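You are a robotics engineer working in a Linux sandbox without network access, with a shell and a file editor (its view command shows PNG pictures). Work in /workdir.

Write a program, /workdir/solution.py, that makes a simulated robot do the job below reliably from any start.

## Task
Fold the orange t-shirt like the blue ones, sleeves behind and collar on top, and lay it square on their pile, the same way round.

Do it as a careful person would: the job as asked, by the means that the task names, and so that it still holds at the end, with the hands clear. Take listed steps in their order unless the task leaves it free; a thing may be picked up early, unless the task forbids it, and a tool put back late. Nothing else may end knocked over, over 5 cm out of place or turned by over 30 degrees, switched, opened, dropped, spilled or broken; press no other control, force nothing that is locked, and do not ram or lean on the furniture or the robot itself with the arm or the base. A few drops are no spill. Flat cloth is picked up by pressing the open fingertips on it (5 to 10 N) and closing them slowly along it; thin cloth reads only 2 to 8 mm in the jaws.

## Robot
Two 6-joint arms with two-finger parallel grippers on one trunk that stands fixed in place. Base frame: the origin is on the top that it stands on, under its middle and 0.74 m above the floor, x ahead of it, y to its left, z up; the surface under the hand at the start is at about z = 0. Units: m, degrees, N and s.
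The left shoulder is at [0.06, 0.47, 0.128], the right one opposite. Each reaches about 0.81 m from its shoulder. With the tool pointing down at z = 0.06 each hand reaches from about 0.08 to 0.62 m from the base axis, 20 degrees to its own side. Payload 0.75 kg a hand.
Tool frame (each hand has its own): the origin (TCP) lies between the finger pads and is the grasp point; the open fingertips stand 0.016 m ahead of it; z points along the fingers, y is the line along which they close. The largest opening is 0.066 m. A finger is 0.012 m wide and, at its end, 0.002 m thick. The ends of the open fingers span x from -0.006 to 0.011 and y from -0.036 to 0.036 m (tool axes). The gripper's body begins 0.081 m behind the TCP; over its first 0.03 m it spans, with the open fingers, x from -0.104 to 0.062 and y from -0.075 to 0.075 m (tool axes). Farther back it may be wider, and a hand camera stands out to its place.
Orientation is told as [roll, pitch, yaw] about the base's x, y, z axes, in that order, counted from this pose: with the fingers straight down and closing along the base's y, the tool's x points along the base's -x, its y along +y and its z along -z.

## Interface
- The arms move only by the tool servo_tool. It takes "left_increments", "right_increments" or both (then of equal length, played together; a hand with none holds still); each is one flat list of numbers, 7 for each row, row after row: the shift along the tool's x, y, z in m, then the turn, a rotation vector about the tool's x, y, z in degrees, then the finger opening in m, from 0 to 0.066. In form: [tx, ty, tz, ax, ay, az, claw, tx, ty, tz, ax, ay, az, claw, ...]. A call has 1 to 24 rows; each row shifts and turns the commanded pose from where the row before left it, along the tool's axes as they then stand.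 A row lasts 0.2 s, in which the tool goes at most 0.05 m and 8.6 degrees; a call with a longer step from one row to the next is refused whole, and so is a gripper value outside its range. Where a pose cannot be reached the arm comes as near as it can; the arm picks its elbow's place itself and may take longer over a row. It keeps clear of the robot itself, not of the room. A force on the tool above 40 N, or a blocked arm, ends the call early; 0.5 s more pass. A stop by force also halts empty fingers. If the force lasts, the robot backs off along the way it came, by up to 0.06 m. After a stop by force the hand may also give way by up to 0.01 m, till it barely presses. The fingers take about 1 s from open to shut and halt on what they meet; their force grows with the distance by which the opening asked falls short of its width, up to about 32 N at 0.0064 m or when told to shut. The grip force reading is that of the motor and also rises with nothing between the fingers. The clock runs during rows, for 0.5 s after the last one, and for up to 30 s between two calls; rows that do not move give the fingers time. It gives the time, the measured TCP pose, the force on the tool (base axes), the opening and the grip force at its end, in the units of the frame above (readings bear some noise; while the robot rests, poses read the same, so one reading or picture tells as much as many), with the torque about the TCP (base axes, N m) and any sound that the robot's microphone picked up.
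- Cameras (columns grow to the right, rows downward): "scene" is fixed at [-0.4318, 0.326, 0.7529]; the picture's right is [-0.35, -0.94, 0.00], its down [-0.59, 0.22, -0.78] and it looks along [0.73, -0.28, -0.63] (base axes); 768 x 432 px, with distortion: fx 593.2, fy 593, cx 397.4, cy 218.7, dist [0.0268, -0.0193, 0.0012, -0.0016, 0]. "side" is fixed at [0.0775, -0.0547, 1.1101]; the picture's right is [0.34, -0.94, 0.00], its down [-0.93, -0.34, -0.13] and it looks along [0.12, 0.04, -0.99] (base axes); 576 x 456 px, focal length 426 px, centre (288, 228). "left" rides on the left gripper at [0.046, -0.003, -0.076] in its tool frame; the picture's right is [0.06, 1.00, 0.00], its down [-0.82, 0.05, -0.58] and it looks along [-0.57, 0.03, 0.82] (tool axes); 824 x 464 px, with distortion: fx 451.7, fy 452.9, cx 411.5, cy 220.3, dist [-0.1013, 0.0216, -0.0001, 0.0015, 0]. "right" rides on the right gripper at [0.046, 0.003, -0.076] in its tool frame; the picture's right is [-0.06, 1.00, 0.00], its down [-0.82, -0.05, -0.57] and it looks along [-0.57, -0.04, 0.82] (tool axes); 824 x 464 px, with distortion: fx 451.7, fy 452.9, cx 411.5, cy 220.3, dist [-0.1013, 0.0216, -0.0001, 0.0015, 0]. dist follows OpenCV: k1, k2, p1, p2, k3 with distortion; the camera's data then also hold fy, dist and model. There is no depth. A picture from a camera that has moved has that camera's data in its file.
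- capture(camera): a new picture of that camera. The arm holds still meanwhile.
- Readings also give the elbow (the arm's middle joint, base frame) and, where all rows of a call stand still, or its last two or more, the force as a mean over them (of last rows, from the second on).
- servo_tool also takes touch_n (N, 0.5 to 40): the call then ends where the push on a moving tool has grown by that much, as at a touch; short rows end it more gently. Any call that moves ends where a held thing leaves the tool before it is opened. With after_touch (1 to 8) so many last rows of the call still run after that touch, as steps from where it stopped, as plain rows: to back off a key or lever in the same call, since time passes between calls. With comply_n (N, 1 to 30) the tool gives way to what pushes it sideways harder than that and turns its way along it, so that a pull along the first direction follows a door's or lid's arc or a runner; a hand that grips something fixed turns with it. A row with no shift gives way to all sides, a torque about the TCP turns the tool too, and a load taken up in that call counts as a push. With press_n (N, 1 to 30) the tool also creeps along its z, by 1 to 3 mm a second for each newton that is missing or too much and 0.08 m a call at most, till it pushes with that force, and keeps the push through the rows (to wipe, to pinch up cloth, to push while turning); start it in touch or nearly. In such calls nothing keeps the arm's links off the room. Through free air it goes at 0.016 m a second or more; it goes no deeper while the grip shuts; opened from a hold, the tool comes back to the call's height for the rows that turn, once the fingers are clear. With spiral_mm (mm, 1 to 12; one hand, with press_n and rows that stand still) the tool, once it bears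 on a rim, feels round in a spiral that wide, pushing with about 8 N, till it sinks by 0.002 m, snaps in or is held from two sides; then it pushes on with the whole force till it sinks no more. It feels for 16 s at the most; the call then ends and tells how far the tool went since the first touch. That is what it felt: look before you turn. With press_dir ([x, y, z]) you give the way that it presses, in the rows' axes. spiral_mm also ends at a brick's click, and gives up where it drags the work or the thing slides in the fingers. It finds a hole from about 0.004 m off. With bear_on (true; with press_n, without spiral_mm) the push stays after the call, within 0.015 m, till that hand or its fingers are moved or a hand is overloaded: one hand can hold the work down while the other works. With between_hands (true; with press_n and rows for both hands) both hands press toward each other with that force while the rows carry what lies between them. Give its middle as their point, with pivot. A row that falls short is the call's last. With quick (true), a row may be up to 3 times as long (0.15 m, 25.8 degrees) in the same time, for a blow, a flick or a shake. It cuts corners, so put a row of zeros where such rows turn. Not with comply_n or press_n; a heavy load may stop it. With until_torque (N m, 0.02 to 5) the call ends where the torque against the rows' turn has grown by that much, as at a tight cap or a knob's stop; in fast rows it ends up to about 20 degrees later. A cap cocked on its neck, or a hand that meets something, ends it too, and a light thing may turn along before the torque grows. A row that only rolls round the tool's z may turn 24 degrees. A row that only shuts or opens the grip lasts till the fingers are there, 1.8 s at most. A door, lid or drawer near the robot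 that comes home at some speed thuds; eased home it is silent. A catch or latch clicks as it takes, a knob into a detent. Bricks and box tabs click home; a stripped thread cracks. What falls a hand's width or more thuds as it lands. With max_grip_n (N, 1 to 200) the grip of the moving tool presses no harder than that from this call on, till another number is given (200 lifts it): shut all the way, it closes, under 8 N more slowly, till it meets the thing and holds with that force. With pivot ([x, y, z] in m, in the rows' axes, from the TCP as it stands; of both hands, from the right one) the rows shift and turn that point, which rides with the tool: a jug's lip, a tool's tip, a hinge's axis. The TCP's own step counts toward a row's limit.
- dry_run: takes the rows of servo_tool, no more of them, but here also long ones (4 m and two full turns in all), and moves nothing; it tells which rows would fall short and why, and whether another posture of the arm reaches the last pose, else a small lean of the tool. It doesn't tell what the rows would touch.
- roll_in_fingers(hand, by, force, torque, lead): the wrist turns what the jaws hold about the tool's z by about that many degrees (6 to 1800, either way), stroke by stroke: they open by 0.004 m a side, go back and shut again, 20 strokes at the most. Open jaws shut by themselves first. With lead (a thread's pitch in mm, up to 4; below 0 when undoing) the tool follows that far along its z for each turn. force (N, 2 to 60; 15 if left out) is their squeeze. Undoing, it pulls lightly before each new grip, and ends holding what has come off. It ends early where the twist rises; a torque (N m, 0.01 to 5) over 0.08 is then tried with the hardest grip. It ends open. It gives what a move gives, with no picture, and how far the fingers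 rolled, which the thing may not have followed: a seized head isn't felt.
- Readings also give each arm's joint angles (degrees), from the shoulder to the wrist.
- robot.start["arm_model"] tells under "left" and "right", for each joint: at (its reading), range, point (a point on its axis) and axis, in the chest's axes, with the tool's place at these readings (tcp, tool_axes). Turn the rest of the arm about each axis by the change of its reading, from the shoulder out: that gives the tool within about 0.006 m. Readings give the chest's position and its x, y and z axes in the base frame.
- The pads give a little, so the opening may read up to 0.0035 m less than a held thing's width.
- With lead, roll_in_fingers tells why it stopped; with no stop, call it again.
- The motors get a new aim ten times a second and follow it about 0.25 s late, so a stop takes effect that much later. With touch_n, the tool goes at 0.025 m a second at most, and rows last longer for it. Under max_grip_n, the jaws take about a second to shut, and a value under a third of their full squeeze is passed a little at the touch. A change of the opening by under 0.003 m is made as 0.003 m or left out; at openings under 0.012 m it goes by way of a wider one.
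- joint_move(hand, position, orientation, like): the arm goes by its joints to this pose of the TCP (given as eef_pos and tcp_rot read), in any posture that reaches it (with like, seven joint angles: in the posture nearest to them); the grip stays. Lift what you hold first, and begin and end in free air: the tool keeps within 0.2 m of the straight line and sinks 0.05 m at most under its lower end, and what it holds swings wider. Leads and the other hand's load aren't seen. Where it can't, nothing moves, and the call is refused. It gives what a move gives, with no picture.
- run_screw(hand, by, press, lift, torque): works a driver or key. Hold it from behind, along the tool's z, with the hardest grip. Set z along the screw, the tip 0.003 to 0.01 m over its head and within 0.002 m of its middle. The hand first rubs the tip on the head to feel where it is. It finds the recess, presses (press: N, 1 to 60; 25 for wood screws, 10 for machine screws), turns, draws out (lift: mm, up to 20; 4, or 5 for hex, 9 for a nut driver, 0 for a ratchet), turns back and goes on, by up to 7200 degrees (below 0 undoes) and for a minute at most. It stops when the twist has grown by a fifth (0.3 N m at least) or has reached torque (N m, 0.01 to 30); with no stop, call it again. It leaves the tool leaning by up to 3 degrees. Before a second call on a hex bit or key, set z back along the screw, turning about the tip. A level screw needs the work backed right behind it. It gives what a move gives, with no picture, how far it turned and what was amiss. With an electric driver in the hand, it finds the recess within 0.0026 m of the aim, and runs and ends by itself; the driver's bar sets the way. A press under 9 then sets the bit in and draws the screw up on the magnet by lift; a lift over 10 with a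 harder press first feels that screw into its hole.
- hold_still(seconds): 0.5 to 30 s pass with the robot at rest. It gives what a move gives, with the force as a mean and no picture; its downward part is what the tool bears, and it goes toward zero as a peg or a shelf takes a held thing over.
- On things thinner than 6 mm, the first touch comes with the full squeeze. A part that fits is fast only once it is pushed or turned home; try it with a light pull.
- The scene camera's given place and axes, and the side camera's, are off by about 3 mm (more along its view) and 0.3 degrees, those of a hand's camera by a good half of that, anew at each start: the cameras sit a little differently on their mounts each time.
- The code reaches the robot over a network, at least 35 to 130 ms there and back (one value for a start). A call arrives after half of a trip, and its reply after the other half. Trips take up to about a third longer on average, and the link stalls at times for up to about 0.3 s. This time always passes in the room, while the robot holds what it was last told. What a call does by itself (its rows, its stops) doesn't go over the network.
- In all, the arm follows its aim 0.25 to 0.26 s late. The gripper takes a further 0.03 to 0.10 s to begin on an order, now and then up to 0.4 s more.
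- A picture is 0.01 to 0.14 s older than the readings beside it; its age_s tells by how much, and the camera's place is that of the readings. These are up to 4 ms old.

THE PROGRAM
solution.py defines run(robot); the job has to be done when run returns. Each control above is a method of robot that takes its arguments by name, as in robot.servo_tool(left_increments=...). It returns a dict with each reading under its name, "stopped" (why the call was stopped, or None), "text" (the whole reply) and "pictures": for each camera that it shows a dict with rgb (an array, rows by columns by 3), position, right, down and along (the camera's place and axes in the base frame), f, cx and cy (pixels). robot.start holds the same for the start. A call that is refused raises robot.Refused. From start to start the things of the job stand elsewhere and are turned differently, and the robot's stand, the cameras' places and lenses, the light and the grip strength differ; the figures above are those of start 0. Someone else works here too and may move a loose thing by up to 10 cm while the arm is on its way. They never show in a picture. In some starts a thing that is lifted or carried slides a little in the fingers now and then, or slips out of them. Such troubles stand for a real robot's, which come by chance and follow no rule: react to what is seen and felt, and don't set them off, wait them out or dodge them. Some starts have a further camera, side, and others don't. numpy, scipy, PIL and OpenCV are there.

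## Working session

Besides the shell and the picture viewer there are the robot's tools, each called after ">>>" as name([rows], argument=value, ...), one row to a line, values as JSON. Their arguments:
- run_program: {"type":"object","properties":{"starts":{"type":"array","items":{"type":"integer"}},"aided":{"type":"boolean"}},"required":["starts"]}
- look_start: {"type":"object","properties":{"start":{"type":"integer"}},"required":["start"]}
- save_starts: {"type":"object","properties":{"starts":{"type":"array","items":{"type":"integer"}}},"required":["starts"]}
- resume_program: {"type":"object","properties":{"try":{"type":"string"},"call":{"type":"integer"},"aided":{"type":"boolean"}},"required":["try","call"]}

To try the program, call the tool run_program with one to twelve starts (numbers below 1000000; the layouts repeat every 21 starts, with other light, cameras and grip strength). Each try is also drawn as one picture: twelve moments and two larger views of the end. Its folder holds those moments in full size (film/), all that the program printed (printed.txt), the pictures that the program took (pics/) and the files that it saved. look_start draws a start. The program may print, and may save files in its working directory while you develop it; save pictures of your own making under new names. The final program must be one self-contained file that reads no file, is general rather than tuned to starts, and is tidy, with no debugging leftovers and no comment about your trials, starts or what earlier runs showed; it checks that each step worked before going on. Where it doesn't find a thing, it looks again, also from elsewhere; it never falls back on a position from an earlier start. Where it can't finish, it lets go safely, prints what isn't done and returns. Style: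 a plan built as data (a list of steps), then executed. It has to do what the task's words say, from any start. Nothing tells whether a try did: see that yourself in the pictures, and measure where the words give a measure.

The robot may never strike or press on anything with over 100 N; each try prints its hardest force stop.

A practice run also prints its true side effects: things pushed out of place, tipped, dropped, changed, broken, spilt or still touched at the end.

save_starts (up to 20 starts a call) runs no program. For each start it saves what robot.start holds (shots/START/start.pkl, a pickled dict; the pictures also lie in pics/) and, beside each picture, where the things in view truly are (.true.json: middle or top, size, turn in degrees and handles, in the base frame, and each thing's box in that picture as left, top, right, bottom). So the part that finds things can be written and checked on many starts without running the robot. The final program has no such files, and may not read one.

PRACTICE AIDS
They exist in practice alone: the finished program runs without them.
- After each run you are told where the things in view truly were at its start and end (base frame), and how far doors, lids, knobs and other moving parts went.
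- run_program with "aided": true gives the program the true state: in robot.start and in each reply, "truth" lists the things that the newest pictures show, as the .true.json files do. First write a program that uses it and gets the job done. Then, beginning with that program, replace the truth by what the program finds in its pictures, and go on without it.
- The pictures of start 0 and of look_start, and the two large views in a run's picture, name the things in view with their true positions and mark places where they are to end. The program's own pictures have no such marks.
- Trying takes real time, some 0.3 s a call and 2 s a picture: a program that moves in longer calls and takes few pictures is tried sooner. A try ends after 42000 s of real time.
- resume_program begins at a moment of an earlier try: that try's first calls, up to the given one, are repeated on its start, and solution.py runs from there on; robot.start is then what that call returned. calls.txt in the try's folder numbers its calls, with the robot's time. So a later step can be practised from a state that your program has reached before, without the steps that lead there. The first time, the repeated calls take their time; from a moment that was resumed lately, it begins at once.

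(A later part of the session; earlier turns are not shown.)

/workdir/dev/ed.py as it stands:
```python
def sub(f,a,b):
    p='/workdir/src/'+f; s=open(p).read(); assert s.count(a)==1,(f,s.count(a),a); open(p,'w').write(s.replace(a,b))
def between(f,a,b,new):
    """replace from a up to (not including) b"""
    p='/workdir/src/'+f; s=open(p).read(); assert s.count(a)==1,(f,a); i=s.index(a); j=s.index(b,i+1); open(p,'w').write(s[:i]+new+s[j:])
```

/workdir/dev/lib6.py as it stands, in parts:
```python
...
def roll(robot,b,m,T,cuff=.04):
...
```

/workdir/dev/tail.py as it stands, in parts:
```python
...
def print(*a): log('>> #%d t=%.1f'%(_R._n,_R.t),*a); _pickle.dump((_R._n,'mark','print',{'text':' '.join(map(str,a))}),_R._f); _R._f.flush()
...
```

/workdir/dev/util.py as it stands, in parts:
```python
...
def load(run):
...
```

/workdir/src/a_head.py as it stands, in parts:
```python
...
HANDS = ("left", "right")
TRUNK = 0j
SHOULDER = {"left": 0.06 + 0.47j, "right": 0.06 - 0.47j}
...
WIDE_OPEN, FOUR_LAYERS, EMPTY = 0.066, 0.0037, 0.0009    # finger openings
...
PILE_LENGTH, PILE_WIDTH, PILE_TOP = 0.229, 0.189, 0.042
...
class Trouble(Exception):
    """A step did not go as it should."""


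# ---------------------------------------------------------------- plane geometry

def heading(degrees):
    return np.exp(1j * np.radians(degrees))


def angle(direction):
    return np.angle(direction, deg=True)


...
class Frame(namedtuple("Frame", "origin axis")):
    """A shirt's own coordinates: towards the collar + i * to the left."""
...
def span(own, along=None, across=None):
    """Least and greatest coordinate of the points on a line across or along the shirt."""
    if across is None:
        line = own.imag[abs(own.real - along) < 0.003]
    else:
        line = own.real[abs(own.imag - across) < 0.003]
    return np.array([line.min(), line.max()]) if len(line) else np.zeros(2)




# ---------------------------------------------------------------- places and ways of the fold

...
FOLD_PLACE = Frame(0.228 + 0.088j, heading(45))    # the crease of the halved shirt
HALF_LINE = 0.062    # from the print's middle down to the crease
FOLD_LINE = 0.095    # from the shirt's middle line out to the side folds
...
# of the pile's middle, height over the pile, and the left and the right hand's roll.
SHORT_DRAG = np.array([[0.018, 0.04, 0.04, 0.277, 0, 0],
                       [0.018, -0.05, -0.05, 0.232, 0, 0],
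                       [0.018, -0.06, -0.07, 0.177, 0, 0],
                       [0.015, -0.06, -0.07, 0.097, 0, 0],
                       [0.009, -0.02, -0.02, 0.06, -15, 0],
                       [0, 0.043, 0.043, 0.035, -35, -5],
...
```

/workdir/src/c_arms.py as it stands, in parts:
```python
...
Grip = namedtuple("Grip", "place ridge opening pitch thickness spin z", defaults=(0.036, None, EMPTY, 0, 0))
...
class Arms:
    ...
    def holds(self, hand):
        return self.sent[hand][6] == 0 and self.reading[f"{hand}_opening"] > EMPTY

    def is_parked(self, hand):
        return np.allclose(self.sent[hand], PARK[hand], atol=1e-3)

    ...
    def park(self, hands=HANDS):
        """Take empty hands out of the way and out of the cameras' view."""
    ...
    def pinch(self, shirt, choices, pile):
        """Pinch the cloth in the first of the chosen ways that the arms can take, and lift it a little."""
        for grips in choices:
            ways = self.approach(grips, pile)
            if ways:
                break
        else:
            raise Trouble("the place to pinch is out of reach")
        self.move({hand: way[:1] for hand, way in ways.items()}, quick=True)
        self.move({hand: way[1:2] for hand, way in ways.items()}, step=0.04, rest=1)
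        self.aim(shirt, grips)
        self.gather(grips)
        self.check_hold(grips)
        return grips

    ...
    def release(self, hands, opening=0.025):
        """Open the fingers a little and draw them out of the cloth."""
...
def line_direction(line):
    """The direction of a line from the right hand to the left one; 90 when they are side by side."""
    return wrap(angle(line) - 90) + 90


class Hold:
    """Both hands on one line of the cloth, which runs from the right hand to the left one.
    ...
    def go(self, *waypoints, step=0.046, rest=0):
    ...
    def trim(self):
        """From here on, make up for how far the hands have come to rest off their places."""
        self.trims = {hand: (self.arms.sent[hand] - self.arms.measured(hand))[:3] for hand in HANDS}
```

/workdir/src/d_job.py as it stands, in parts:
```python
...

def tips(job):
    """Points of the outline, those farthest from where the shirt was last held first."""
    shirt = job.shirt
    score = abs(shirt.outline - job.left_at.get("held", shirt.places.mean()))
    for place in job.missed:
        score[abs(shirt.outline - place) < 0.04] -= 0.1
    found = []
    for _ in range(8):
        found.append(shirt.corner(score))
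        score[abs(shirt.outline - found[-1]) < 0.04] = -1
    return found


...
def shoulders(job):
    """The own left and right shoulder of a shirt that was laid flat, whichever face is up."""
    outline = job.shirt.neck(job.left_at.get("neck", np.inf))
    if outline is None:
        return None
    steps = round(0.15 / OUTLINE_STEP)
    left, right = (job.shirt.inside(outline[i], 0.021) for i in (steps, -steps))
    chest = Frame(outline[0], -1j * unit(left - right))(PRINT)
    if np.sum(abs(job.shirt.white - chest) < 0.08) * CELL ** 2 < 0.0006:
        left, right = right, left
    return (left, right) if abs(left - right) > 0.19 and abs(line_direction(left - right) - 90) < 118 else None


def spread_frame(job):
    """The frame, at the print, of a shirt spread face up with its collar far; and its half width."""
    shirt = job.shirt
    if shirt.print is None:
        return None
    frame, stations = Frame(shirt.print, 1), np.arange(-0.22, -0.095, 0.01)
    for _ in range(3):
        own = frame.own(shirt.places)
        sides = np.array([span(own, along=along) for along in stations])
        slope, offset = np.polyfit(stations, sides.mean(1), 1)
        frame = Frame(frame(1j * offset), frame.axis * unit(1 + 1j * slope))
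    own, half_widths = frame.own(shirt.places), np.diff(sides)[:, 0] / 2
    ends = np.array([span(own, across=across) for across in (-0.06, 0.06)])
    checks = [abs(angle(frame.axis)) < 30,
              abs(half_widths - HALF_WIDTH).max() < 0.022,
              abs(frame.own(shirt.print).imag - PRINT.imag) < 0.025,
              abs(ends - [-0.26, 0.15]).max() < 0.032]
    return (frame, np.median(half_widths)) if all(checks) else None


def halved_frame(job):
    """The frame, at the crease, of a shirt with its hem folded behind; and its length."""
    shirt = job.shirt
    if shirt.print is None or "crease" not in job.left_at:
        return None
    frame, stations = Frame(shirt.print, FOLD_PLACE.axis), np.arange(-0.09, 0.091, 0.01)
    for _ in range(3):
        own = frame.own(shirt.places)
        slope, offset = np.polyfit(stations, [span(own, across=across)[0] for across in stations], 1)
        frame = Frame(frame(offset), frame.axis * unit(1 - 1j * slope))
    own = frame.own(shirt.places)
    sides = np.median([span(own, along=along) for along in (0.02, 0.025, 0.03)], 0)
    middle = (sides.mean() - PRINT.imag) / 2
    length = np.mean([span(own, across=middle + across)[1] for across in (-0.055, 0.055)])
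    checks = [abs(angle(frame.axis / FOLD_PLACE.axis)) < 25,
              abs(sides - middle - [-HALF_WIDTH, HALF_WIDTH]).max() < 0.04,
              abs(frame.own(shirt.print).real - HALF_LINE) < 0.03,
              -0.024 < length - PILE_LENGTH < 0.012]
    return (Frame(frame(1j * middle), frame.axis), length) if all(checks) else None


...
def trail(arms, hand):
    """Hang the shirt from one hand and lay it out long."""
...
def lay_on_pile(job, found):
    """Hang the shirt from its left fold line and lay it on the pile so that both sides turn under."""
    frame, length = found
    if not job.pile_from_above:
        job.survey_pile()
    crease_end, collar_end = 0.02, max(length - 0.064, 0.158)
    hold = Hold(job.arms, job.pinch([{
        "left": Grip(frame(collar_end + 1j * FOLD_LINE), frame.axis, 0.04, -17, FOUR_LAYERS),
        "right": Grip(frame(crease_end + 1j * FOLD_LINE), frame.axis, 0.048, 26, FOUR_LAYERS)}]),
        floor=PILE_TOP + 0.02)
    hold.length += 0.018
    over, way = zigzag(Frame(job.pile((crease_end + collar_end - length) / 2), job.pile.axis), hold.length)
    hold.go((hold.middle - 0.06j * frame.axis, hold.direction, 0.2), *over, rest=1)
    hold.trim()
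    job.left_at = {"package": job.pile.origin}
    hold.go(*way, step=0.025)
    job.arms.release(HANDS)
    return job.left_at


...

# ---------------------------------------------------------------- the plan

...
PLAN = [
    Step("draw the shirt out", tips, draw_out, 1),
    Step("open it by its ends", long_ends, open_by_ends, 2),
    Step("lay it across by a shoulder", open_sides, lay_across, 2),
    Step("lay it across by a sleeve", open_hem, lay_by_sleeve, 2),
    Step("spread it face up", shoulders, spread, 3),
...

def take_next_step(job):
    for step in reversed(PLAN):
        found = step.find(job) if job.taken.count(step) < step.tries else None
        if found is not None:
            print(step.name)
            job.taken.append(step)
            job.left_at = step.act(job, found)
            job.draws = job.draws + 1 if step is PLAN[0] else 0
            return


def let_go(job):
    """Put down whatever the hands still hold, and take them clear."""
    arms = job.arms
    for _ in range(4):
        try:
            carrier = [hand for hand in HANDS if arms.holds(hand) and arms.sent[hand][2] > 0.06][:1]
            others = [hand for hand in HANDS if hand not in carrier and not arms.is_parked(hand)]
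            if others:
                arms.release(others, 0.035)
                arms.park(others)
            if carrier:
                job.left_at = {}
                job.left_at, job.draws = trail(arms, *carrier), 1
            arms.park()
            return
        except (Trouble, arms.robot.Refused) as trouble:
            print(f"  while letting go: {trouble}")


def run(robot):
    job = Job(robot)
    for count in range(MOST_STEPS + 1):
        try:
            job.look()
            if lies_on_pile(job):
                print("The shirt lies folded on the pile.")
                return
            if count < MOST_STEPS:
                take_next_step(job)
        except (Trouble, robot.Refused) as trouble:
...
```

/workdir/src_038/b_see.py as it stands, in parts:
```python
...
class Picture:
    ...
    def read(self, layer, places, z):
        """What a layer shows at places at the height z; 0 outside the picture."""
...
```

```bash
cd /workdir; cat src/b_see.py; cat dev/zb.py; cat dev/zv.py; cat dev/build.py; cat dev/sum.sh
```

```text
# ---------------------------------------------------------------- pictures

CELL, CORNER, CELLS = 0.002, -0.11 - 0.5j, (345, 560)
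GRID = CORNER + CELL * (np.arange(CELLS[0])[:, None] + 1j * np.arange(CELLS[1]))
OUTLINE_STEP = 0.004


def on_grid(layer, places):
    """A layer of the table's grid, read at any places."""
    cell = (np.asarray(places) - CORNER) / CELL
    return ndimage.map_coordinates(layer, [cell.real, cell.imag], order=1, output=float)


def grown(mask, distance):
    if not mask.any():
        return mask
    return ndimage.distance_transform_edt(~mask) <= distance / CELL


def largest(mask):
    labels, count = ndimage.label(mask)
    return labels == 1 + np.argmax(np.bincount(labels.ravel())[1:]) if count else mask


def unseen(layer):
    """The hidden parts of a layer; shadows along an edge are too thin to count."""
    return grown(~grown(abs(layer) > 0.5, 0.01), 0.016)


def filled(layer, other):
    """A layer with its unseen parts taken from another."""
    return np.where(unseen(layer) & (abs(other) > abs(layer)), other, layer)


class Picture:
    """A picture in which orange and blue are 1, other things -1, and the dark robot 0."""

    def __init__(self, data):
        self.data = data
        self.position = np.array(data["position"], float)
        self.axes = np.array([data["right"], data["down"], data["along"]], float)
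        rgb = cv2.GaussianBlur(data["rgb"].astype(np.float32), (0, 0), 0.6)
        light = rgb.sum(-1)
        warmth = (1.5 * rgb[..., 0] - 0.5 * light) / (light + 30)
        grey, coloured = abs(warmth) < 0.06, (warmth > 0.2) | (warmth < -0.12)
        table = max(np.percentile(light[grey], 85) if grey.any() else 0,
                    1.7 * np.median(light[coloured]) if coloured.any() else 0)
        bright = light > 0.52 * table
        if (grey & bright).any():
            warmth -= np.median(warmth[grey & bright])
        orange = (warmth > 0.15) & (light > 0.15 * table)
        blue = (warmth < -0.095) & (light > 0.1 * table)
        self.orange = np.where(orange, 1, -1.0 * (bright | blue)).astype(np.float32)
        self.blue = np.where(blue, 1, -1.0 * bright).astype(np.float32) * ~orange

    def read(self, layer, places, z):
        """What a layer shows at places at the height z; 0 outside the picture."""
        x, y, depth = np.moveaxis((raised(places, z) - self.position) @ self.axes.T, -1, 0)
        x, y = x / np.maximum(depth, 1e-3), y / np.maximum(depth, 1e-3)
        r = x * x + y * y
        k1, k2, p1, p2, k3 = self.data.get("dist", (0,) * 5)
        gain = 1 + k1 * r + k2 * r ** 2 + k3 * r ** 3
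        column = (x * gain + 2 * p1 * x * y + p2 * (r + 2 * x * x)) * self.data["f"]
        row = (y * gain + p1 * (r + 2 * y * y) + 2 * p2 * x * y) * self.data.get("fy", self.data["f"])
        pixel = [row + self.data["cy"], column + self.data["cx"]]
        return ndimage.map_coordinates(layer, pixel, order=1) * (r < 2)

    def align(self, reference, z):
        """Turn a hand's camera, whose aim reads some degrees off, to agree with a map of the shirt."""
        seen = self.read(self.orange, GRID, z)
        shirt = largest(seen > 0.5)
        rim = grown(shirt, 0.012) & grown(seen < -0.5, 0.012) & (abs(seen) > 0.5)
        if rim.sum() < 300:
            return
        rays, sign = raised(GRID[rim][::4], z) - self.position, np.sign(seen[rim][::4])

        def misfit(turn, layer):
            turned = Rotation.from_rotvec(turn, degrees=True).apply(rays)
            hits = below(self.position + turned * (z - self.position[2]) / turned[:, 2:])
            return 0.0005 * np.dot(turn, turn) - np.mean(sign * on_grid(layer, hits))

        coarse, fine = (ndimage.gaussian_filter(reference, blur) for blur in (3, 1.2))
        turns = np.mgrid[-6:7, -6:7, -4:5:4].reshape(3, -1).T
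        turn = min(turns, key=lambda turn: misfit(turn, coarse))
        turn = minimize(misfit, turn, (fine,), "Nelder-Mead",
                        options={"initial_simplex": turn + np.eye(4, 3), "xatol": 0.05}).x
        self.axes = Rotation.from_rotvec(turn, degrees=True).apply(self.axes)

    def shift_of(self, reference, place, z):
        """How far the shirt lies from its map around a place, and how well the two then agree."""
        reach, play = 35, 15

        def patch(size):
            steps = CELL * np.arange(-size, size + 1)
            return place + steps[:, None] + 1j * steps

        seen = self.read(self.orange, patch(reach), z) * np.exp(-abs(patch(reach) - place) ** 2 / 0.05 ** 2)
        known = on_grid(reference, patch(reach + play))
        score = cv2.matchTemplate(known.astype(np.float32), seen.astype(np.float32), cv2.TM_CCORR)
        shifts = place - patch(play)
        best = np.argmax(score - 1.2e5 * abs(shifts) ** 2)
        return shifts.flat[best], score.flat[best] / (abs(seen).sum() + 1)


class Shirt:
    """The orange shirt as seen from above."""

    def __init__(self, seen):
        self.seen = seen
        orange = largest(ndimage.binary_closing(seen > 0))
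        self.mask = ndimage.binary_fill_holes(orange)
        self.places = GRID[self.mask]
        if len(self.places) * CELL ** 2 < 0.008:
            raise Trouble("the orange shirt is not in sight")
        self.white = GRID[ndimage.binary_opening(self.mask & ~orange & (seen < -0.5), iterations=2)]
        self.print = self.white.mean() if 0.0025 < len(self.white) * CELL ** 2 < 0.006 else None
        smooth = ndimage.gaussian_filter(self.mask.astype(float), 1) > 0.5
        contours = cv2.findContours(smooth.astype(np.uint8), cv2.RETR_EXTERNAL, cv2.CHAIN_APPROX_NONE)[0]
        columns, rows = max(contours, key=len)[:, 0].T
        line = ndimage.gaussian_filter1d(GRID[rows, columns], 1.5, mode="wrap")
        if (line.conj() * np.roll(line, -1)).imag.sum() < 0:
            line = line[::-1]
        self.outline = line = spaced(np.r_[line, line[0]], OUTLINE_STEP)
        before, after = np.roll(line, 6), np.roll(line, -6)
        self.sharpness = ((before - line) / unit(after - before)).imag

    def inside(self, place, depth=0.02):
        """The place that far in from a point of the outline."""
        near = self.places[abs(self.places - place) < 0.04]
        return place + depth * unit(near.mean() - place)

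    def match(self, shape):
        """For each point of the outline, how far the stretch from there on is from a shape, and its frame."""
        shape = spaced(shape, OUTLINE_STEP)
        count, middle = len(self.outline), shape.mean()
        stretch = self.outline[(np.arange(count)[:, None] + np.arange(len(shape))) % count]
        turn = unit(stretch @ (shape - middle).conj())
        origin = stretch.mean(1) - turn * middle
        misfit = np.sqrt(np.mean(abs(stretch - origin[:, None] - turn[:, None] * shape) ** 2, 1))
        return misfit, list(map(Frame, origin, turn))

    def corner(self, score):
        """The point of the outline with the best score, sharp corners preferred."""
        return self.outline[np.argmax(score + 2.5 * self.sharpness)]

    def neck(self, expected):
        """The outline, begun at the neck's middle, or None where no neck shows in it near a place."""
        half = round(abs(np.diff(NECK)).sum() / 2 / OUTLINE_STEP)
        misfit = np.roll(self.match(NECK)[0], half) + (abs(self.outline - expected) > 0.08)
        return np.roll(self.outline, -np.argmin(misfit)) if misfit.min() < 0.0055 else None


def fit_pile(pictures, guess, reach, turn):
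    """The pile's frame near a guess, and the share of its outline that the pictures confirm."""
    own = spaced(np.r_[PILE_OUTLINE, PILE_OUTLINE[0]], 0.008)
    outward = -1j * unit(np.roll(own, -1) - np.roll(own, 1))

    def edges(pose, blur):
        frame = Frame(pose[0] + 1j * pose[1], heading(300 * pose[2]))
        places, normals = frame(own), frame.axis * outward
        found = []
        for picture in pictures:
            facing = ((below(picture.position) - places) / normals).real > 0
            z = np.where(facing, 0.006, PILE_TOP - 0.004)
            depths = blur * np.array([[-1.5], [-0.9], [-0.3], [0.3], [0.9], [1.5]])
            blue = picture.read(picture.blue, places + depths * normals, z)
            found.append((blue[:3].mean(0) - blue[3:].mean(0)) / 2)
        return frame, np.array(found)

    def misfit(pose, blur):
        return -edges(pose, blur)[1].mean()

    steps, turns = np.arange(-reach, reach + 1e-6, 0.015), np.arange(-turn, turn + 1, 10)
    poses = [(guess.origin.real + x, guess.origin.imag + y, (angle(guess.axis) + t) / 300)
             for x in steps for y in steps for t in turns]
    pose = np.array(min(poses, key=lambda pose: misfit(pose, 0.015)))
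    for blur in (0.012, 0.005):
        pose = minimize(misfit, pose, (blur,), "Nelder-Mead",
                        options={"initial_simplex": pose + blur * np.eye(4, 3), "xatol": 3e-4}).x
    frame, found = edges(pose, 0.008)
    return frame, np.mean(found.max(0) > 0.4)




def find_pile(picture):
    """The frame of the blue pile in a picture, or None."""
    blue = GRID[largest(picture.read(picture.blue, GRID, PILE_TOP) > 0.5)]
    if len(blue) * CELL ** 2 < 0.01:
        return None
    frame, confirmed = fit_pile([picture], Frame(blue.mean(), 1), 0.06, 50)
    return frame if confirmed > 0.33 else None
RUN=int(_os.getcwd().split('/')[-1].split('_')[0]) if '_start' in _os.getcwd() else 0
def ways_of(target,length,table,limit=.8):
    across=np.arange(-.2,.1,.002); way=[]
    for along,left,right,z,lr,rr in table:
        furthest=across[np.argmax(abs(target(along+length/2+1j*across)-SHOULDER['left'])<limit)]
        left=max(left,furthest); direction=angle(target.axis)+np.degrees(np.arcsin((left-right)/length)); half=length/2*heading(direction)
        middle=target(along+length/2+1j*left)-half
        lr*=np.clip((0.74-abs(middle+half-SHOULDER["left"]))/0.14,0,1)
        way.append((middle,direction,PILE_TOP+z,lr,rr))
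    return way
V={}
def bench(job,v):
    frame,length=halved_frame(job); W=v.get('W',.095)
    c0,c1=v.get('c0',.02),max(length-v.get('c1',.064),.158)
    hold=Hold(job.arms,job.pinch([{"left":Grip(frame(c1+1j*W),frame.axis,v.get('wl',.04),-17,FOUR_LAYERS),"right":Grip(frame(c0+1j*W),frame.axis,v.get('wr',.048),26,FOUR_LAYERS)}]),floor=PILE_TOP+.02)
    hold.length+=v.get('taut',.018); target=Frame(job.pile((c0+c1-length)/2),job.pile.axis)
    hold.go((hold.middle-.06j*frame.axis,hold.direction,.2),*ways_of(target,hold.length,[v.get('over',(.018,.1,.1,.32,0,0))]),rest=v.get('rest',1)); hold.trim()
    job.left_at={'package':job.pile.origin}
    for step,table in v['path']:
        way=ways_of(target,hold.length,table)
        if step: hold.go(*way,step=step)
        else:
            old=job.arms.move; job.arms.move=lambda ways,*a:job.arms.play({h:in_reach(h,p[3::4]) for h,p in ways.items()},True)
            hold.go(*way); job.arms.move=old
    job.arms.release(HANDS,v.get('open',.025))
def close_up(job):
    h='right'; out=job.pile.origin-SHOULDER[h]
    job.arms.view(job.pile.origin,.3); _R.mark('close')
def _run(robot):
    job=Job(robot); job.cameras=['side','scene']; job.left_at={'crease':FOLD_PLACE.origin}
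    for h in HANDS: job.arms.sent[h]=PARK[h].copy()
    job.arms.astray.clear()
    job.look(); t=robot.pile
    if t: job.pile=Frame(below(t['centre']),heading(t['yaw']+90))
    print('lay it on the pile')
    try: bench(job,V[max(k for k in V if k<=RUN)])
    except Trouble as e: log('TROUBLE',e); job.arms.release(HANDS)
    job.look(); close_up(job)
END=[(0.003,.035,.035,.06,-35,-5),(0.003,.063,.073,.022,-45,-10)]
V[48]=dict(path=[(.025,[(0,-.03,-.015,.265,0,0),(0,-.03,-.085,.19,0,0),(0,-.03,-.09,.16,0,0),(0,-.02,-.05,.135,0,0)]),(.025,[(0,.005,0,.105,0,0)]+END)])
V[49]=dict(path=[(.025,[(0,-.03,.0,.265,0,0),(0,-.03,-.07,.2,0,0),(0,-.03,-.09,.13,0,0),(0,-.03,-.07,.09,0,0)]),(.025,[(0,0,-.01,.07,-15,0),(0.003,.04,.04,.04,-35,-5),END[1]])])
V[50]=dict(path=[(.025,[(-.012,-.03,.0,.265,0,0),(-.012,-.03,-.07,.2,0,0),(-.012,-.03,-.095,.135,0,0),(-.012,-.03,-.075,.11,0,0)]),(.025,[(-.01,.0,-.01,.09,-15,0),(-.005,.045,.045,.05,-35,-5),(-.003,.073,.083,.022,-45,-10)])])
V[51]=dict(path=[(.025,[(-.012,-.01,.01,.265,0,0),(-.012,-.03,-.055,.2,0,0),(-.012,-.03,-.075,.13,0,0),(-.012,-.03,-.06,.08,0,0)]),(.025,[(-.01,.0,-.01,.06,-15,0),(-.005,.045,.045,.035,-35,-5),(-.003,.078,.088,.02,-45,-10)])])
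"""build.py [tail ...] : solution.py from src, with optional dev tails"""
import sys
s=''.join(open('/workdir/src/'+f).read() for f in('a_head.py','b_see.py','c_arms.py','d_job.py'))
for t in sys.argv[1:]: s+='\n\n'+open('/workdir/dev/'+t+'.py').read()
open('/workdir/solution.py','w').write(s)
for r in $(ls -d /workdir/runs/$1_start* | sort -t t -k3 -n); do echo -n "== ${r##*start}: "; grep -E '^>>|!!|REFUSED|VERDICT|Error' $r/log.txt | sed -E 's/^>> #[0-9]+ t=[0-9.]+ //; s/draw the shirt out/D/; s/open it by its ends/E/; s/lay it across by one side/S/; s/spread it face up/P/; s/fold the hem behind/H/; s/lay it on the pile.*/Z/; s/Not done.*/NOT/; s/The shirt lies.*/DONE/; s/  !! (#[0-9]+) dry_run: (.)[a-z]+ hand[^(]*\(row [0-9, ]+: the arm (would meet the |is )?([a-z]+).*/(dry \2 \4)/' | cut -c1-110 | tr '\n' ' '; grep ' look ' $r/log.txt | tail -1 | cut -d' ' -f2,3; done
```

```bash
cd /workdir; cat dev/tail.py; cat dev/short.py; cat dev/zh.py; cat dev/story2.py; cat dev/pack.py; cat dev/ed.py; ls dev runs
```

```text
# ---- development logging
exec(r'''
import pickle as _pickle, time as _time, os as _os
np.set_printoptions(precision=3,suppress=True,linewidth=200); cv2.setNumThreads(1)
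_LOG=open('log.txt','w'); _T0=_time.time()
START_NO=int(_os.getcwd().split('start')[-1].split('_')[0]) if 'start' in _os.getcwd() else 0
def log(*a):
    _LOG.write(' '.join(map(str,a))+'\n'); _LOG.flush()
class Logged:
    STD=('time:','left_','right_','chest','left joints','right joints','stops so far')
    def __init__(s,r): s._r=r; s.start=r.start; s.Refused=r.Refused; s._n=0; s._f=open('log.pkl','wb'); s.truth=None; s.pile=None; s.t=0; s._w('start',{},r.start)
    def _w(s,name,kw,rep):
        d={k:v for k,v in rep.items() if k!='pictures'}
        if rep.get('pictures'): d['pictures']={c:{k:(v if k!='rgb' else cv2.imencode('.jpg',v,[1,95])[1]) for k,v in p.items()} for c,p in rep['pictures'].items()}
        for o in rep.get('truth') or []:
            if 'orange' in o['name']: s.truth=o
            if 'blue' in o['name'] and o['centre'][2]>.02: s.pile=o
        s.t=rep.get('time',s.t)
        _pickle.dump((s._n,name,kw,d),s._f); s._f.flush()
    def mark(s,tag,**kw):
        _pickle.dump((s._n,'mark',tag,dict(kw,truth_now=s.truth,pile_now=s.pile)),s._f); s._f.flush()
        o=s.truth
        log('#%d t=%.1f real=%.0f'%(s._n,s.t,_time.time()-_T0),tag,('top %s open %s'%(o.get('top_z'),o['lies_open'])) if o else '')
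    def __getattr__(s,name):
        f=getattr(s._r,name)
        def g(**kw):
            try: rep=f(**kw)
            except s.Refused as e:
                log('  #%d %s REFUSED %s'%(s._n+1,name,e)); raise
            s._n+=1; s._w(name,kw,rep)
            ex=[l for l in rep['text'].split('\n') if not l.startswith(s.STD) and 'every row is in reach' not in l]
            if ex and name!='capture': log('  !! #%d %s: %s'%(s._n,name,' | '.join(ex)[:330]))
            return rep
        return g
def print(*a): log('>> #%d t=%.1f'%(_R._n,_R.t),*a); _pickle.dump((_R._n,'mark','print',{'text':' '.join(map(str,a))}),_R._f); _R._f.flush()
def _after(cls,name,f):
    old=getattr(cls,name)
    def new(*a,**k):
        r=old(*a,**k); f(r,*a,**k); return r
    setattr(cls,name,new)
def _show(arms,tag,hands=HANDS):
    for h in hands:
        m=arms.measured(h); L=arms.reading
        log('    %s #%d t=%.1f'%(tag,_R._n,L['time']),h,m[:3],np.round(m[3:6]),'err',np.round((m-arms.sent[h])[:3]*1000),'F',L[h+'_wrist_force'],'op',L[h+'_opening'],L[h+'_gripper_force'])
def _looked(r,job):
    _R.mark('look',seen=np.round(job.shirt.seen*100).astype(np.int8),pile=tuple(job.pile),left_at=dict(job.left_at))
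    t=_R.pile; e=''
    if t: T=Frame(below(t['centre']),heading(t['yaw']+90)); e='err %s %.1f'%(np.round(T.own(job.pile.origin)*1000),angle(job.pile.axis/T.axis))
    log('    pile',np.round(job.pile.origin,3),round(angle(job.pile.axis),1),job.pile_from_above,e)
_after(Job,'look',_looked)
_after(Job,'survey_pile',lambda r,job:log('    surveyed',np.round(job.pile.origin,3),round(angle(job.pile.axis),1),_R.pile and (_R.pile['centre'],_R.pile['yaw']+90)))
_after(Picture,'shift_of',lambda r,*a:log('    shift',np.round(r[0]*1000),'agree %.2f'%r[1]))
_after(Arms,'view',lambda r,arms,place,*a:log('    view',np.round(place,3),a))
_after(Arms,'press',lambda r,arms,grips:(_R.mark('grips',grips={h:tuple(g) for h,g in grips.items()}),_show(arms,'press',grips)))
def _gone(r,hold,*a,**k):
    _show(hold.arms,'hold'); _R.capture(camera='scene'); _R.mark('hang')
_after(Hold,'go',_gone)
_check=Arms.check_hold
def _checked(arms,hands):
    if not all(arms.holds(h) for h in hands): _show(arms,'lost',hands)
    _check(arms,hands)
Arms.check_hold=_checked
_run=run
def run(robot):
    global _R
    _R=Logged(robot)
    try: _run(_R)
    except Exception:
        import traceback; log(traceback.format_exc()); raise
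''')
MOST_STEPS = 11
_lies=lies_on_pile
def lies_on_pile(job):
    if 'package' in job.left_at: log('VERDICT',_lies(job))
    return False
def _run(robot):
    v=V[max(k for k in V if k<=RUN)]
    job=Job(robot); job.cameras=['side','scene']; arms=job.arms; job.pile=Frame(.24-.265j,1+0j); job.left_at={'package':job.pile.origin}
    for h in HANDS: arms.sent[h][6]=0
    arms.astray.clear()
    _R.mark('look',seen=np.ones(CELLS,np.int8)*100,pile=tuple(job.pile),left_at={}) if 0 else None
    hold=Hold(arms,{'left':Grip(0,1,0,-17),'right':Grip(0,1,0,26)},floor=PILE_TOP+.02); hold.length=v.get('length',.148)
    for h,p in zip(HANDS,(-17,26)):
        hold.axes[h]=upright(0,p)
    target=Frame(job.pile(-.0215),job.pile.axis); _R.mark('begin')
    try:
        old=arms.move
        for step,table in v['path']:
            way=ways_of(target,hold.length,[r[:6] for r in table],v.get('limit',.8)); least=np.array([(r+(-90,))[6] for r in table])
            def move(ways,*a):
                ways={h:p[3::4].copy() for h,p in ways.items()}; ways['left'][:,3]=np.maximum(ways['left'][:,3],least)
                if step: old(ways,step)
                else: arms.play({h:in_reach(h,p) for h,p in ways.items()},True)
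            arms.move=move; hold.go(*way); arms.move=old
    except Trouble as e: log('TROUBLE',e); arms.move=old
    arms.release(HANDS,v.get('open',.025)); arms.park()
    robot.capture(camera='scene'); robot.capture(camera='side'); arms.move({}) if 0 else None
    _R.mark('end'); close_up(job)
"""story2.py out.png size run-number start... : one row of looks a start"""
from story import *
S=int(sys.argv[2]); rows=[story('/workdir/runs/%s_start%s'%(sys.argv[3],s),S) for s in sys.argv[4:]]
rows=[r[1:] for r in rows]; n=min(11,max(map(len,rows)))
mont(sum([r+[r[0]*0]*(-len(r)%n) for r in rows],[]),n,sys.argv[1])
"""pack.py out.png run... : each halved state and the package it gave, in the true pile's frame"""
import sys,glob; sys.path.insert(0,'/workdir/dev')
from util import *
S=300
def om(rgb): f=rgb.astype(float); return (f[...,0]-f[...,1])/(f.sum(-1)+30)>.17
def crop(pic,P,w):
    u,v=project(pic,P).astype(int); rgb=pic['rgb']; y0=min(max(v-w,0),rgb.shape[0]-2*w); x0=min(max(u-w,0),rgb.shape[1]-2*w)
    return cv2.resize(rgb[y0:y0+2*w,x0:x0+2*w,::-1],(S,S),interpolation=cv2.INTER_CUBIC)
def top(pic,c,an,z,h,t=None):
    u=np.array([np.cos(np.radians(an)),np.sin(np.radians(an))]); v=np.array([-u[1],u[0]]); k=np.linspace(h,-h,S)
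    P=np.array(c[:2])+k[:,None,None]*u+k[None,:,None]*v; uv=np.nan_to_num(project(pic,np.dstack([P,P[...,0]*0+z]))).astype(np.float32)
    rgb=cv2.remap(pic['rgb'],uv[...,0],uv[...,1],cv2.INTER_CUBIC); im=rgb[...,::-1].copy(); px=lambda t:int(round((h-t)/2/h*(S-1)))
    if t:
        for p,col in zip(t['own_corners']+[t['neck']],[(255,0,0),(255,0,0),(0,200,0),(0,200,0),(255,0,255)]): q=np.array(p[:2])-c[:2]; cv2.circle(im,(px(q@v),px(q@u)),3,col,-1)
    return im,om(rgb),k,px,u,v
def pack(run,hang=True):
    last={}; out=[]; z=False; lab=run.split('start')[-1]; half=None
    for n,name,kw,d in load(run):
        if name!='mark': last.update(d.get('pictures') or {}); continue
        cam=last.get('side',last.get('scene'))
        if kw=='print':
            if d['text'].startswith('lay it on'): z=True; out.append((lab+' #%d'%n,half))
            elif z: z=False
        if kw=='grips' and z:
            for h,g in d['grips'].items():
                q=np.array([g[0].real,g[0].imag])-hc; cv2.putText(half,h[0].upper(),(hp[0](q@hp[2])-4,hp[0](q@hp[1])+4),0,.4,(0,255,255),1)
        if kw=='hang' and z and hang and not any(l==lab+' hang%d'%len(out) for l,_ in out):
            if out[-1][0].endswith('hang'): continue
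            out.append((lab+' hang',crop(last['scene'],[pl[0],pl[1]+.05,.2],130)))
        if kw=='look':
            t=d['truth_now']; p=d['pile_now']; o,ax=d['pile']
            pl=(p['centre'][0],p['centre'][1],p['yaw']+90) if p else (o.real,o.imag,np.angle(ax,deg=True))
            if z and 'package' in d['left_at']:
                im,m,k,px,u,v=top(cam,pl,pl[2],.055,.17,t); cv2.rectangle(im,(px(.0945),px(.1145)),(px(-.0945),px(-.1145)),(0,255,255),1)
                ex=lambda r:(round(1000*k[r].max()),round(1000*k[r].min())) if r.any() else (0,0)
                print(lab,'#%d'%n,t and ('top',t.get('top_z'),'open',t['lies_open']),'b',np.array([ex(m[px(a)]) for a in(.08,.04,0,-.04,-.08)]).T.tolist(),'a',np.array([ex(m[:,px(a)]) for a in(.07,.035,0,-.035,-.07)]).T.tolist(),'box',ex(m.any(0)),ex(m.any(1)))
                out.append((lab+' #%d'%n,im)); out.append((lab,crop(last['scene'],[pl[0],pl[1],.05],90))); z=False
            else:
                s=d['seen']>50; r,c=np.nonzero(s); hc=np.array([-.11+.002*r.mean(),-.5+.002*c.mean()])
                half,_,_,*hp=top(cam,hc,45,.006,.26,t)
    return out
if __name__=='__main__':
    r=sum([pack(x) for a in sys.argv[2:] for x in sorted(glob.glob('/workdir/runs/'+a))],[]); mont([x[1] for x in r],8 if len(r)>16 else 4,sys.argv[1],1 if len(r)<=16 else .8,[x[0] for x in r])
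def sub(f,a,b):
    p='/workdir/src/'+f; s=open(p).read(); assert s.count(a)==1,(f,s.count(a),a); open(p,'w').write(s.replace(a,b))
def between(f,a,b,new):
    """replace from a up to (not including) b"""
    p='/workdir/src/'+f; s=open(p).read(); assert s.count(a)==1,(f,a); i=s.index(a); j=s.index(b,i+1); open(p,'w').write(s[:i]+new+s[j:])
dev:
build.py
e10.py
e11.py
e14.py
e15.py
e16.py
e18.py
e20.py
e22.py
e23.py
e24.py
e29.py
e30.py
e8.py
e9.py
ed.py
fake.py
fake2.py
fake3.py
film.py
hang.py
lib0.py
lib1.py
lib2.py
lib3.py
lib4.py
lib5.py
lib6.py
logwrap.py
looks.py
mont.py
pack.py
piles.py
sheet.py
short.py
story.py
story2.py
strip.py
sum.sh
t1.py
t10.py
t11.py
t12.py
t13.py
t14.py
t15.py
t2.py
t3.py
t4.py
t5.py
t6.py
t7.py
t8.py
t9.py
tail.py
util.py
zb.py
zh.py
zhang.py
zlog.py
zoom.py
zp.py
zq.py
zt.py
zv.py

runs:
003_start0
004_start0
004_start5
004_start9
005_start0
005_start11
005_start12
005_start13
005_start14
005_start15
005_start16
005_start18
005_start19
005_start2
005_start4
005_start8
007_start0
007_start1
007_start10
007_start12
007_start15
007_start17
007_start2
007_start5
007_start6
007_start7
007_start8
007_start9
008_start0
009_start0
010_start7
011_start7
012_start7
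013_start7
014_start7
015_start7
016_start7
017_start7
018_start7
019_start7
020_start7
021_start7
022_start7
023_start7
024_start7
025_start7
026_start7
027_start7
028_start7
029_start7
030_start7
031_start7
032_start7
033_start7
034_start7
035_start7
036_start1
036_start11
036_start12
036_start14
036_start15
036_start16
036_start17
036_start20
036_start3
036_start4
036_start5
036_start8
037_start21
037_start22
037_start23
037_start24
037_start25
037_start26
037_start27
037_start28
037_start29
037_start30
037_start31
037_start32
038_start33
038_start34
038_start35
038_start36
038_start37
038_start38
038_start39
038_start40
038_start41
038_start42
038_start47
038_start49
039_start47
040_start47
041_start47
042_start47
043_start47
044_start47
045_start47
046_start47
047_start47
048_start47
049_start47
050_start47
051_start47
```

```bash
cd /workdir; cp -r src src_051; grep -E '^>>|!!|REFUSED' runs/038_start42/log.txt | cut -c1-260 | head -50; cat dev/story.py; cat dev/fake2.py | head -60
```

```text
>> #5 t=2.9 draw the shirt out
>> #22 t=26.8 open it by its ends
>> #43 t=49.6 lay it across by one side
>> #64 t=79.9 lay it across by one side
  !! #67 servo_tool: left hand out of reach, approached as far as the arm can: row 11 (row 11: the arm would meet the other arm; short by 0.01 m and 1.0 degrees)
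  !! #78 servo_tool: left hand out of reach, approached as far as the arm can: row 3 (row 3: the arm would meet the other arm; short by 0.013 m and 0.0 degrees) | right hand out of reach, approached as far as the arm can: row 3 (row 3: the arm would meet the o
>> #79 t=98.8   a place was out of reach
  !! #81 servo_tool: right hand out of reach, approached as far as the arm can: row 1 (row 1: the arm would meet the other arm; short by 0.015 m and 0.0 degrees)
>> #81 t=100.7   while letting go: a place was out of reach
  !! #83 servo_tool: right hand out of reach, approached as far as the arm can: row 1 (row 1: the arm would meet the other arm; short by 0.015 m and 0.0 degrees)
>> #83 t=102.2   while letting go: a place was out of reach
  !! #85 servo_tool: right hand out of reach, approached as far as the arm can: row 1 (row 1: the arm would meet the other arm; short by 0.015 m and 0.0 degrees)
>> #85 t=103.7   while letting go: a place was out of reach
  !! #87 servo_tool: right hand out of reach, approached as far as the arm can: row 1 (row 1: the arm would meet the other arm; short by 0.015 m and 0.0 degrees)
>> #87 t=105.2   while letting go: a place was out of reach
>> #92 t=109.9 draw the shirt out
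>> #110 t=140.4 open it by its ends
>> #132 t=169.8 lay it across by one side
>> #152 t=192.9 lay it across by one side
>> #172 t=215.0 draw the shirt out
>> #190 t=239.2 open it by its ends
>> #212 t=267.6 lay it across by one side
>> #233 t=291.1 Not done: the shirt does not lie neatly folded on the pile.
"""story.py out.png cols size run... : every look (from above, truth marks, grips) labelled with the step taken"""
import sys,glob; sys.path.insert(0,'/workdir/dev')
from util import *
XR,YR=(-.03,.63),(-.18,.48)
SHORT={'draw':'draw','open':'ends','lay its':'chest','lay it ac':'S','spread':'spread','fold':'H','lay it on':'Z','The':'DONE','Not':'notdone'}
def story(run,S=240,hang=False):
    res=(XR[1]-XR[0])/S; px=lambda p:(int(round((YR[1]-p[1])/res)),int(round((XR[1]-p[0])/res)))
    out=[]; last={}; top=None
    for n,name,kw,d in load(run):
        if name!='mark': last.update(d.get('pictures') or {}); continue
        if kw=='look':
            if 'side' in last: im=cv2.resize(ortho(last['side'],.004,res/2,XR,YR),(S,S),interpolation=cv2.INTER_AREA)
            else: im=cv2.resize(ortho(last['scene'],.004,res/2,XR,YR),(S,S),interpolation=cv2.INTER_AREA)
            t=d.get('truth_now')
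            if t:
                for p,c in zip(t['own_corners']+[t['neck']],[(255,0,0),(255,0,0),(0,200,0),(0,200,0),(255,0,255)]): cv2.circle(im,px(p),3,c,-1)
            top=['%s #%d'%(run.split('start')[-1],n),im]; out.append(top)
        elif kw=='print' and top:
            t=d['text']; top[0]+=' '+next((v for k,v in SHORT.items() if t.startswith(k)),'!'+t.strip()[:22])
        elif kw=='grips' and top:
            for h,g in d['grips'].items(): cv2.putText(top[1],h[0].upper(),tuple(np.add(px((g[0].real,g[0].imag)),(-4,4)).tolist()),0,.4,(0,255,255),1)
        elif kw=='hang' and hang:
            out.append(['hang #%d'%n,cv2.resize(last['scene']['rgb'][:,130:562,::-1],(S,S),interpolation=cv2.INTER_AREA)])
    for l,im in out: cv2.putText(im,l,(3,13),0,.42,(0,0,0),3); cv2.putText(im,l,(3,13),0,.42,(255,255,255),1)
    return [x[1] for x in out]
if __name__=='__main__':
    cols,S=int(sys.argv[2]),int(sys.argv[3]); ims=[]
    for r in sys.argv[4:]:
        a=story('/workdir/runs/'+r.rstrip('h'),S,r.endswith('h')); ims+=a+[a[0]*0]*(-len(a)%cols)
    mont(ims,cols,sys.argv[1])
"""dry check of solution.py: a kinematic stand-in that shows a series of still states"""
import sys,os,time; sys.path.insert(0,'/workdir/dev')
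from util import *
from scipy.spatial.transform import Rotation as Rot
R0=np.diag([-1.,1,-1])
def states(spec):
    out=[]
    for run,tags in spec:
        last={}
        for k,name,kw,d in load('/workdir/runs/'+run):
            if name!='mark': last.update(d.get('pictures') or {})
            if name=='start' and 'start' in tags or name=='mark' and kw in tags: out.append(dict(last))
    return out
class Fake:
    class Refused(Exception): pass
    def __init__(s,S):
        s.S=S; s.k=-1; s.rep=dict(pickle.load(open('/workdir/shots/7/start.pkl','rb'))); s.start=dict(s.rep); s.rep['pictures']={}
        s.P={h:(np.array(s.rep[h+'_eef_pos']),Rot.from_euler('xyz',s.rep[h+'_tcp_rot'],degrees=True).as_matrix()@R0) for h in('left','right')}
    def capture(s,camera):
        if camera=='side': s.k=min(s.k+1,len(s.S)-1)
        return dict(s.rep,pictures={camera:s.S[s.k]['scene' if camera=='scene' else 'side']},text='')
    def dry_run(s,**kw): return {'text':'every row is in reach','stopped':None}
    def joint_move(s,hand,position,orientation,like):
        print('   resync',np.array(position)-s.P[hand][0]); s.P[hand]=np.array(position),Rot.from_euler('xyz',orientation,degrees=True).as_matrix()@R0; return dict(s.rep,text='',stopped=None)
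    def servo_tool(s,**kw):
        r=dict(s.rep,text='',stopped=None,pictures={})
        for h in s.P:
            if h+'_increments' not in kw: continue
            p,R=s.P[h]; rows=np.reshape(kw[h+'_increments'],(-1,7)); k=3 if kw.get('quick') else 1
            assert np.isfinite(rows).all() and np.linalg.norm(rows[:,:3],axis=1).max()<=.05*k and np.linalg.norm(rows[:,3:6],axis=1).max()<=8.6*k and len(rows)<=24,rows
            for w in rows: p=p+R@w[:3]; R=R@Rot.from_rotvec(w[3:6],degrees=True).as_matrix()
            s.P[h]=p,R; q=p-[0,0,.02*np.hypot(p[0]-.06,abs(p[1]-(.47 if h=='left' else -.47)))]
            r[h+'_eef_pos']=list(q); r[h+'_tcp_rot']=list(Rot.from_matrix(R@R0).as_euler('xyz',degrees=True)); r[h+'_opening']=max(.003,w[6]); r[h+'_wrist_force']=[0,0,12. if q[2]<.015 else 0]; r[h+'_gripper_force']=30
        r['time']=s.rep['time']+.5+.2*len(rows); s.rep=r; return r
if __name__=='__main__':
    S=states([('007_start7',('start','lay1','two0')),('007_start1',('two1',)),('007_start7',('two2',)),('029_start7',('half',)),('035_start7',('done',))])
    D="/tmp/999_start0"; os.makedirs(D,exist_ok=True); f=Fake(S); os.chdir(D); sys.path.insert(0,'/workdir'); import solution; t=time.process_time(); solution.run(f); print('cpu',time.process_time()-t); print(open('log.txt').read())
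```

```bash
cd /workdir/dev; cat > /tmp/e1.py <<'EOF'
import sys; sys.path.insert(0,'/workdir/dev')
from ed import *
sub('a_head.py','''    return np.array([line.min(), line.max()]) if len(line) else np.zeros(2)




# ---''','''    return np.array([line.min(), line.max()]) if len(line) else np.zeros(2)


# ---''')
sub('b_see.py','''    return frame, np.mean(found.max(0) > 0.4)




def''','''    return frame, np.mean(found.max(0) > 0.4)


def''')
sub('a_head.py','''    """A step did not go as it should."""
''','''    """A step did not go as it should."""


class OutOfReach(Trouble):
    """A step cannot be begun as the shirt lies; nothing has moved."""
''')
between('a_head.py','HALF_LINE = 0.062','# ------------------------------------------------------------'[:0]+'\n\n\n' if 0 else 'SHORT_DRAG = ','''HALF_LINE = 0.072    # from the print's middle down to the crease
FOLD_LINE = 0.105    # from the shirt's middle line out to where it is hung for the side folds

# The hands' way over the pile: towards the collar, the left and the right hand to the left
# of the pile's middle, height over the pile, and the left and the right hand's roll.
''')
s=open('/workdir/src/a_head.py').read(); i=s.index('SHORT_DRAG = ')
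s=s[:i]+'''SHORT_DRAG = np.array([[0.01, 0.03, 0.03, 0.315, 0, 0],
                       [-0.012, -0.03, 0, 0.265, 0, 0],
                       [-0.012, -0.03, -0.07, 0.2, 0, 0],
                       [-0.012, -0.03, -0.095, 0.135, 0, 0],
                       [-0.012, -0.03, -0.075, 0.11, 0, 0],
                       [-0.01, 0, -0.01, 0.09, -15, 0],
                       [-0.005, 0.045, 0.045, 0.05, -35, -5],
                       [-0.003, 0.073, 0.083, 0.022, -45, -10]])
LONG_DRAG = np.array([[0.015, 0.08, 0.08, 0.315, 0, 0],
                      [0.015, 0.03, 0.03, 0.257, 0, 0],
                      [0.015, -0.08, -0.08, 0.205, 0, 0],
                      [0.015, -0.165, -0.165, 0.143, 0, 0],
                      [0.012, -0.115, -0.115, 0.16, 0, 0],
                      [0.007, -0.04, -0.04, 0.127, 0, 0],
                      [0, 0.05, 0.05, 0.065, -35, -5],
                      [-0.003, 0.075, 0.085, 0.022, -45, -10]])


'''
open('/workdir/src/a_head.py','w').write(s)
sub('c_arms.py','raise Trouble("the place to pinch is out of reach")','raise OutOfReach("the place to pinch is out of reach")')
between('d_job.py','    crease_end, collar_end = 0.02','# ---------------------------------------------------------------- the plan','''    crease_end, collar_end = 0.02, 0.155
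    hold = Hold(job.arms, job.pinch([{
        "left": Grip(frame(collar_end + 1j * FOLD_LINE), frame.axis, 0.05, -19, FOUR_LAYERS),
        "right": Grip(frame(crease_end + 1j * FOLD_LINE), frame.axis, 0.052, 27, FOUR_LAYERS)}]),
        floor=PILE_TOP + 0.02)
    hold.length += 0.018
    over, *way = zigzag(Frame(job.pile((crease_end + collar_end - length) / 2), job.pile.axis), hold.length)
    hold.go((hold.middle - 0.06j * frame.axis, hold.direction, 0.2), over, rest=1)
    hold.trim()
    job.left_at = {"package": job.pile.origin}
    hold.go(*way, step=0.025)
    job.arms.release(HANDS)
    return job.left_at


def zigzag(target, length):
    """Waypoints over the pile, with as long a drag as the left arm's reach allows."""
    def furthest(along):
        across = np.arange(-0.2, 0.1, 0.002)
        return across[np.argmax(abs(target(along + length / 2 + 1j * across) - SHOULDER["left"]) < 0.8)]

    share = np.interp(furthest(0), [LONG_DRAG[:, 1].min(), SHORT_DRAG[:, 1].min()], [1, 0])
    way = []
    for along, left, right, z, left_roll, right_roll in SHORT_DRAG + share * (LONG_DRAG - SHORT_DRAG):
        left = max(left, furthest(along))
        tip = target(along + length / 2 + 1j * left)
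        direction = angle(target.axis) + np.degrees(np.arcsin(min((left - right) / length, 0.55)))
        half = length / 2 * heading(direction)
        left_roll *= np.clip((0.74 - abs(tip - SHOULDER["left"])) / 0.14, 0, 1)
        right_roll += 25 * np.clip((0.145 - abs(tip - 2 * half - TRUNK)) / 0.03, 0, 1)
        way.append((tip - half, direction, PILE_TOP + z, left_roll, right_roll))
    way[0] = (way[0][0] + max(0, 0.21 - way[0][0].real), *way[0][1:3])
    return way


''')
sub('d_job.py','-0.024 < length - PILE_LENGTH < 0.012','-0.015 < length - PILE_LENGTH < 0.024')
sub('d_job.py','''    ends = np.array([span(own, across=across) for across in (-0.06, 0.06)])
''','''    ends = np.array([span(own, across=across) for across in (-0.06, 0.06)])
    hem = np.array([span(own, across=across)[0] for across in (-FOLD_LINE, FOLD_LINE)])
''')
sub('d_job.py','''              abs(ends - [-0.26, 0.15]).max() < 0.032]''','''              abs(ends - [-0.26, 0.15]).max() < 0.032,
              hem.max() < -0.245]''')
# no crossed arms
sub('d_job.py','''def tips(job):''','''def uncrossed(left, right):
    return abs(line_direction(left - right) - 90) < 118


def tips(job):''')
sub('d_job.py','if abs(left - right) > 0.19 and abs(line_direction(left - right) - 90) < 118 else None','if abs(left - right) > 0.19 and uncrossed(left, right) else None')
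between('d_job.py','def take_next_step(job):','def run(robot):','''def take_next_step(job):
    for step in reversed(PLAN):
        found = step.find(job) if job.taken.count(step) < step.tries else None
        if found is None:
            continue
        print(step.name)
        job.taken.append(step)
        try:
            job.left_at = step.act(job, found)
        except OutOfReach as trouble:
            print(f"  {trouble}")
            continue
        job.draws = job.draws + 1 if step is PLAN[0] else 0
        return


def put_down(job):
    """Lay the shirt out long with a hand that still holds it up."""
    arms = job.arms
    carrier = [hand for hand in HANDS if arms.holds(hand) and arms.sent[hand][2] > 0.06][:1]
    others = [hand for hand in HANDS if hand not in carrier and not arms.is_parked(hand)]
    if others:
        arms.release(others, 0.035)
        arms.park(others)
    if carrier:
        job.left_at = {}
        job.left_at, job.draws = trail(arms, *carrier), 1


def let_go(job):
    """Put down whatever the hands still hold, and take them clear, one by one if need be."""
    arms = job.arms
    for move in [lambda: put_down(job)] + [lambda hand=hand: arms.park([hand]) for hand in 2 * HANDS]:
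        try:
            move()
        except (Trouble, arms.robot.Refused) as trouble:
            print(f"  while letting go: {trouble}")


''')
EOF
python3 /tmp/e1.py; cd /workdir
python3 - <<'EOF'
import sys; sys.path.insert(0,'/workdir/dev')
from util import *
for run in ['038_start42']:
    for n,name,kw,d in load('/workdir/runs/'+run):
        if name=='mark' and kw=='grips' and len(d['grips'])==2:
            l,r=d['grips']['left'][0],d['grips']['right'][0]; print(n,np.round(l,3),np.round(r,3),round(np.angle(l-r,deg=True)))
import glob,os
# directions of all S pinches so far
for run in sorted(glob.glob('/workdir/runs/03[678]_*')):
    t=''
    for n,name,kw,d in load(run):
        if name=='mark' and kw=='print': t=d['text']
        if name=='mark' and kw=='grips' and t.startswith('lay it ac') and len(d['grips'])==2:
            l,r=d['grips']['left'][0],d['grips']['right'][0]; print(run[-11:],n,round(np.angle(l-r,deg=True)),end=' | ')
EOF
```

```text
32 (0.211+0.283j) (0.499-0.042j) 132
53 (0.507+0.018j) (0.196+0.027j) -2
75 (0.341+0.026j) (0.165+0.245j) -51
121 (0.181+0.246j) (0.508-0.048j) 138
141 (0.412+0.349j) (0.172+0.207j) 31
161 (0.483+0.358j) (0.375+0.049j) 71
201 (0.223+0.223j) (0.514-0.033j) 139
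222 (0.412+0.346j) (0.256+0.112j) 56
038_start33 54 39 | 038_start33 96 -12 | 038_start33 118 138 | 038_start34 54 41 | 038_start34 112 -12 | 038_start35 53 41 | 038_start35 113 3 | 038_start35 175 37 | 038_start36 89 -14 | 038_start37 89 -10 | 038_start38 62 43 | 038_start38 131 -12 | 038_start39 51 43 | 038_start39 149 -9 | 038_start40 53 3 | 038_start40 145 -12 | 038_start41 53 46 | 038_start42 53 -2 | 038_start42 75 -51 | 038_start42 141 31 | 038_start42 161 71 | 038_start42 222 56 | 038_start47 89 -11 | 038_start49 53 44 | 038_start49 148 -15 | 038_start49 189 -19 | 
```

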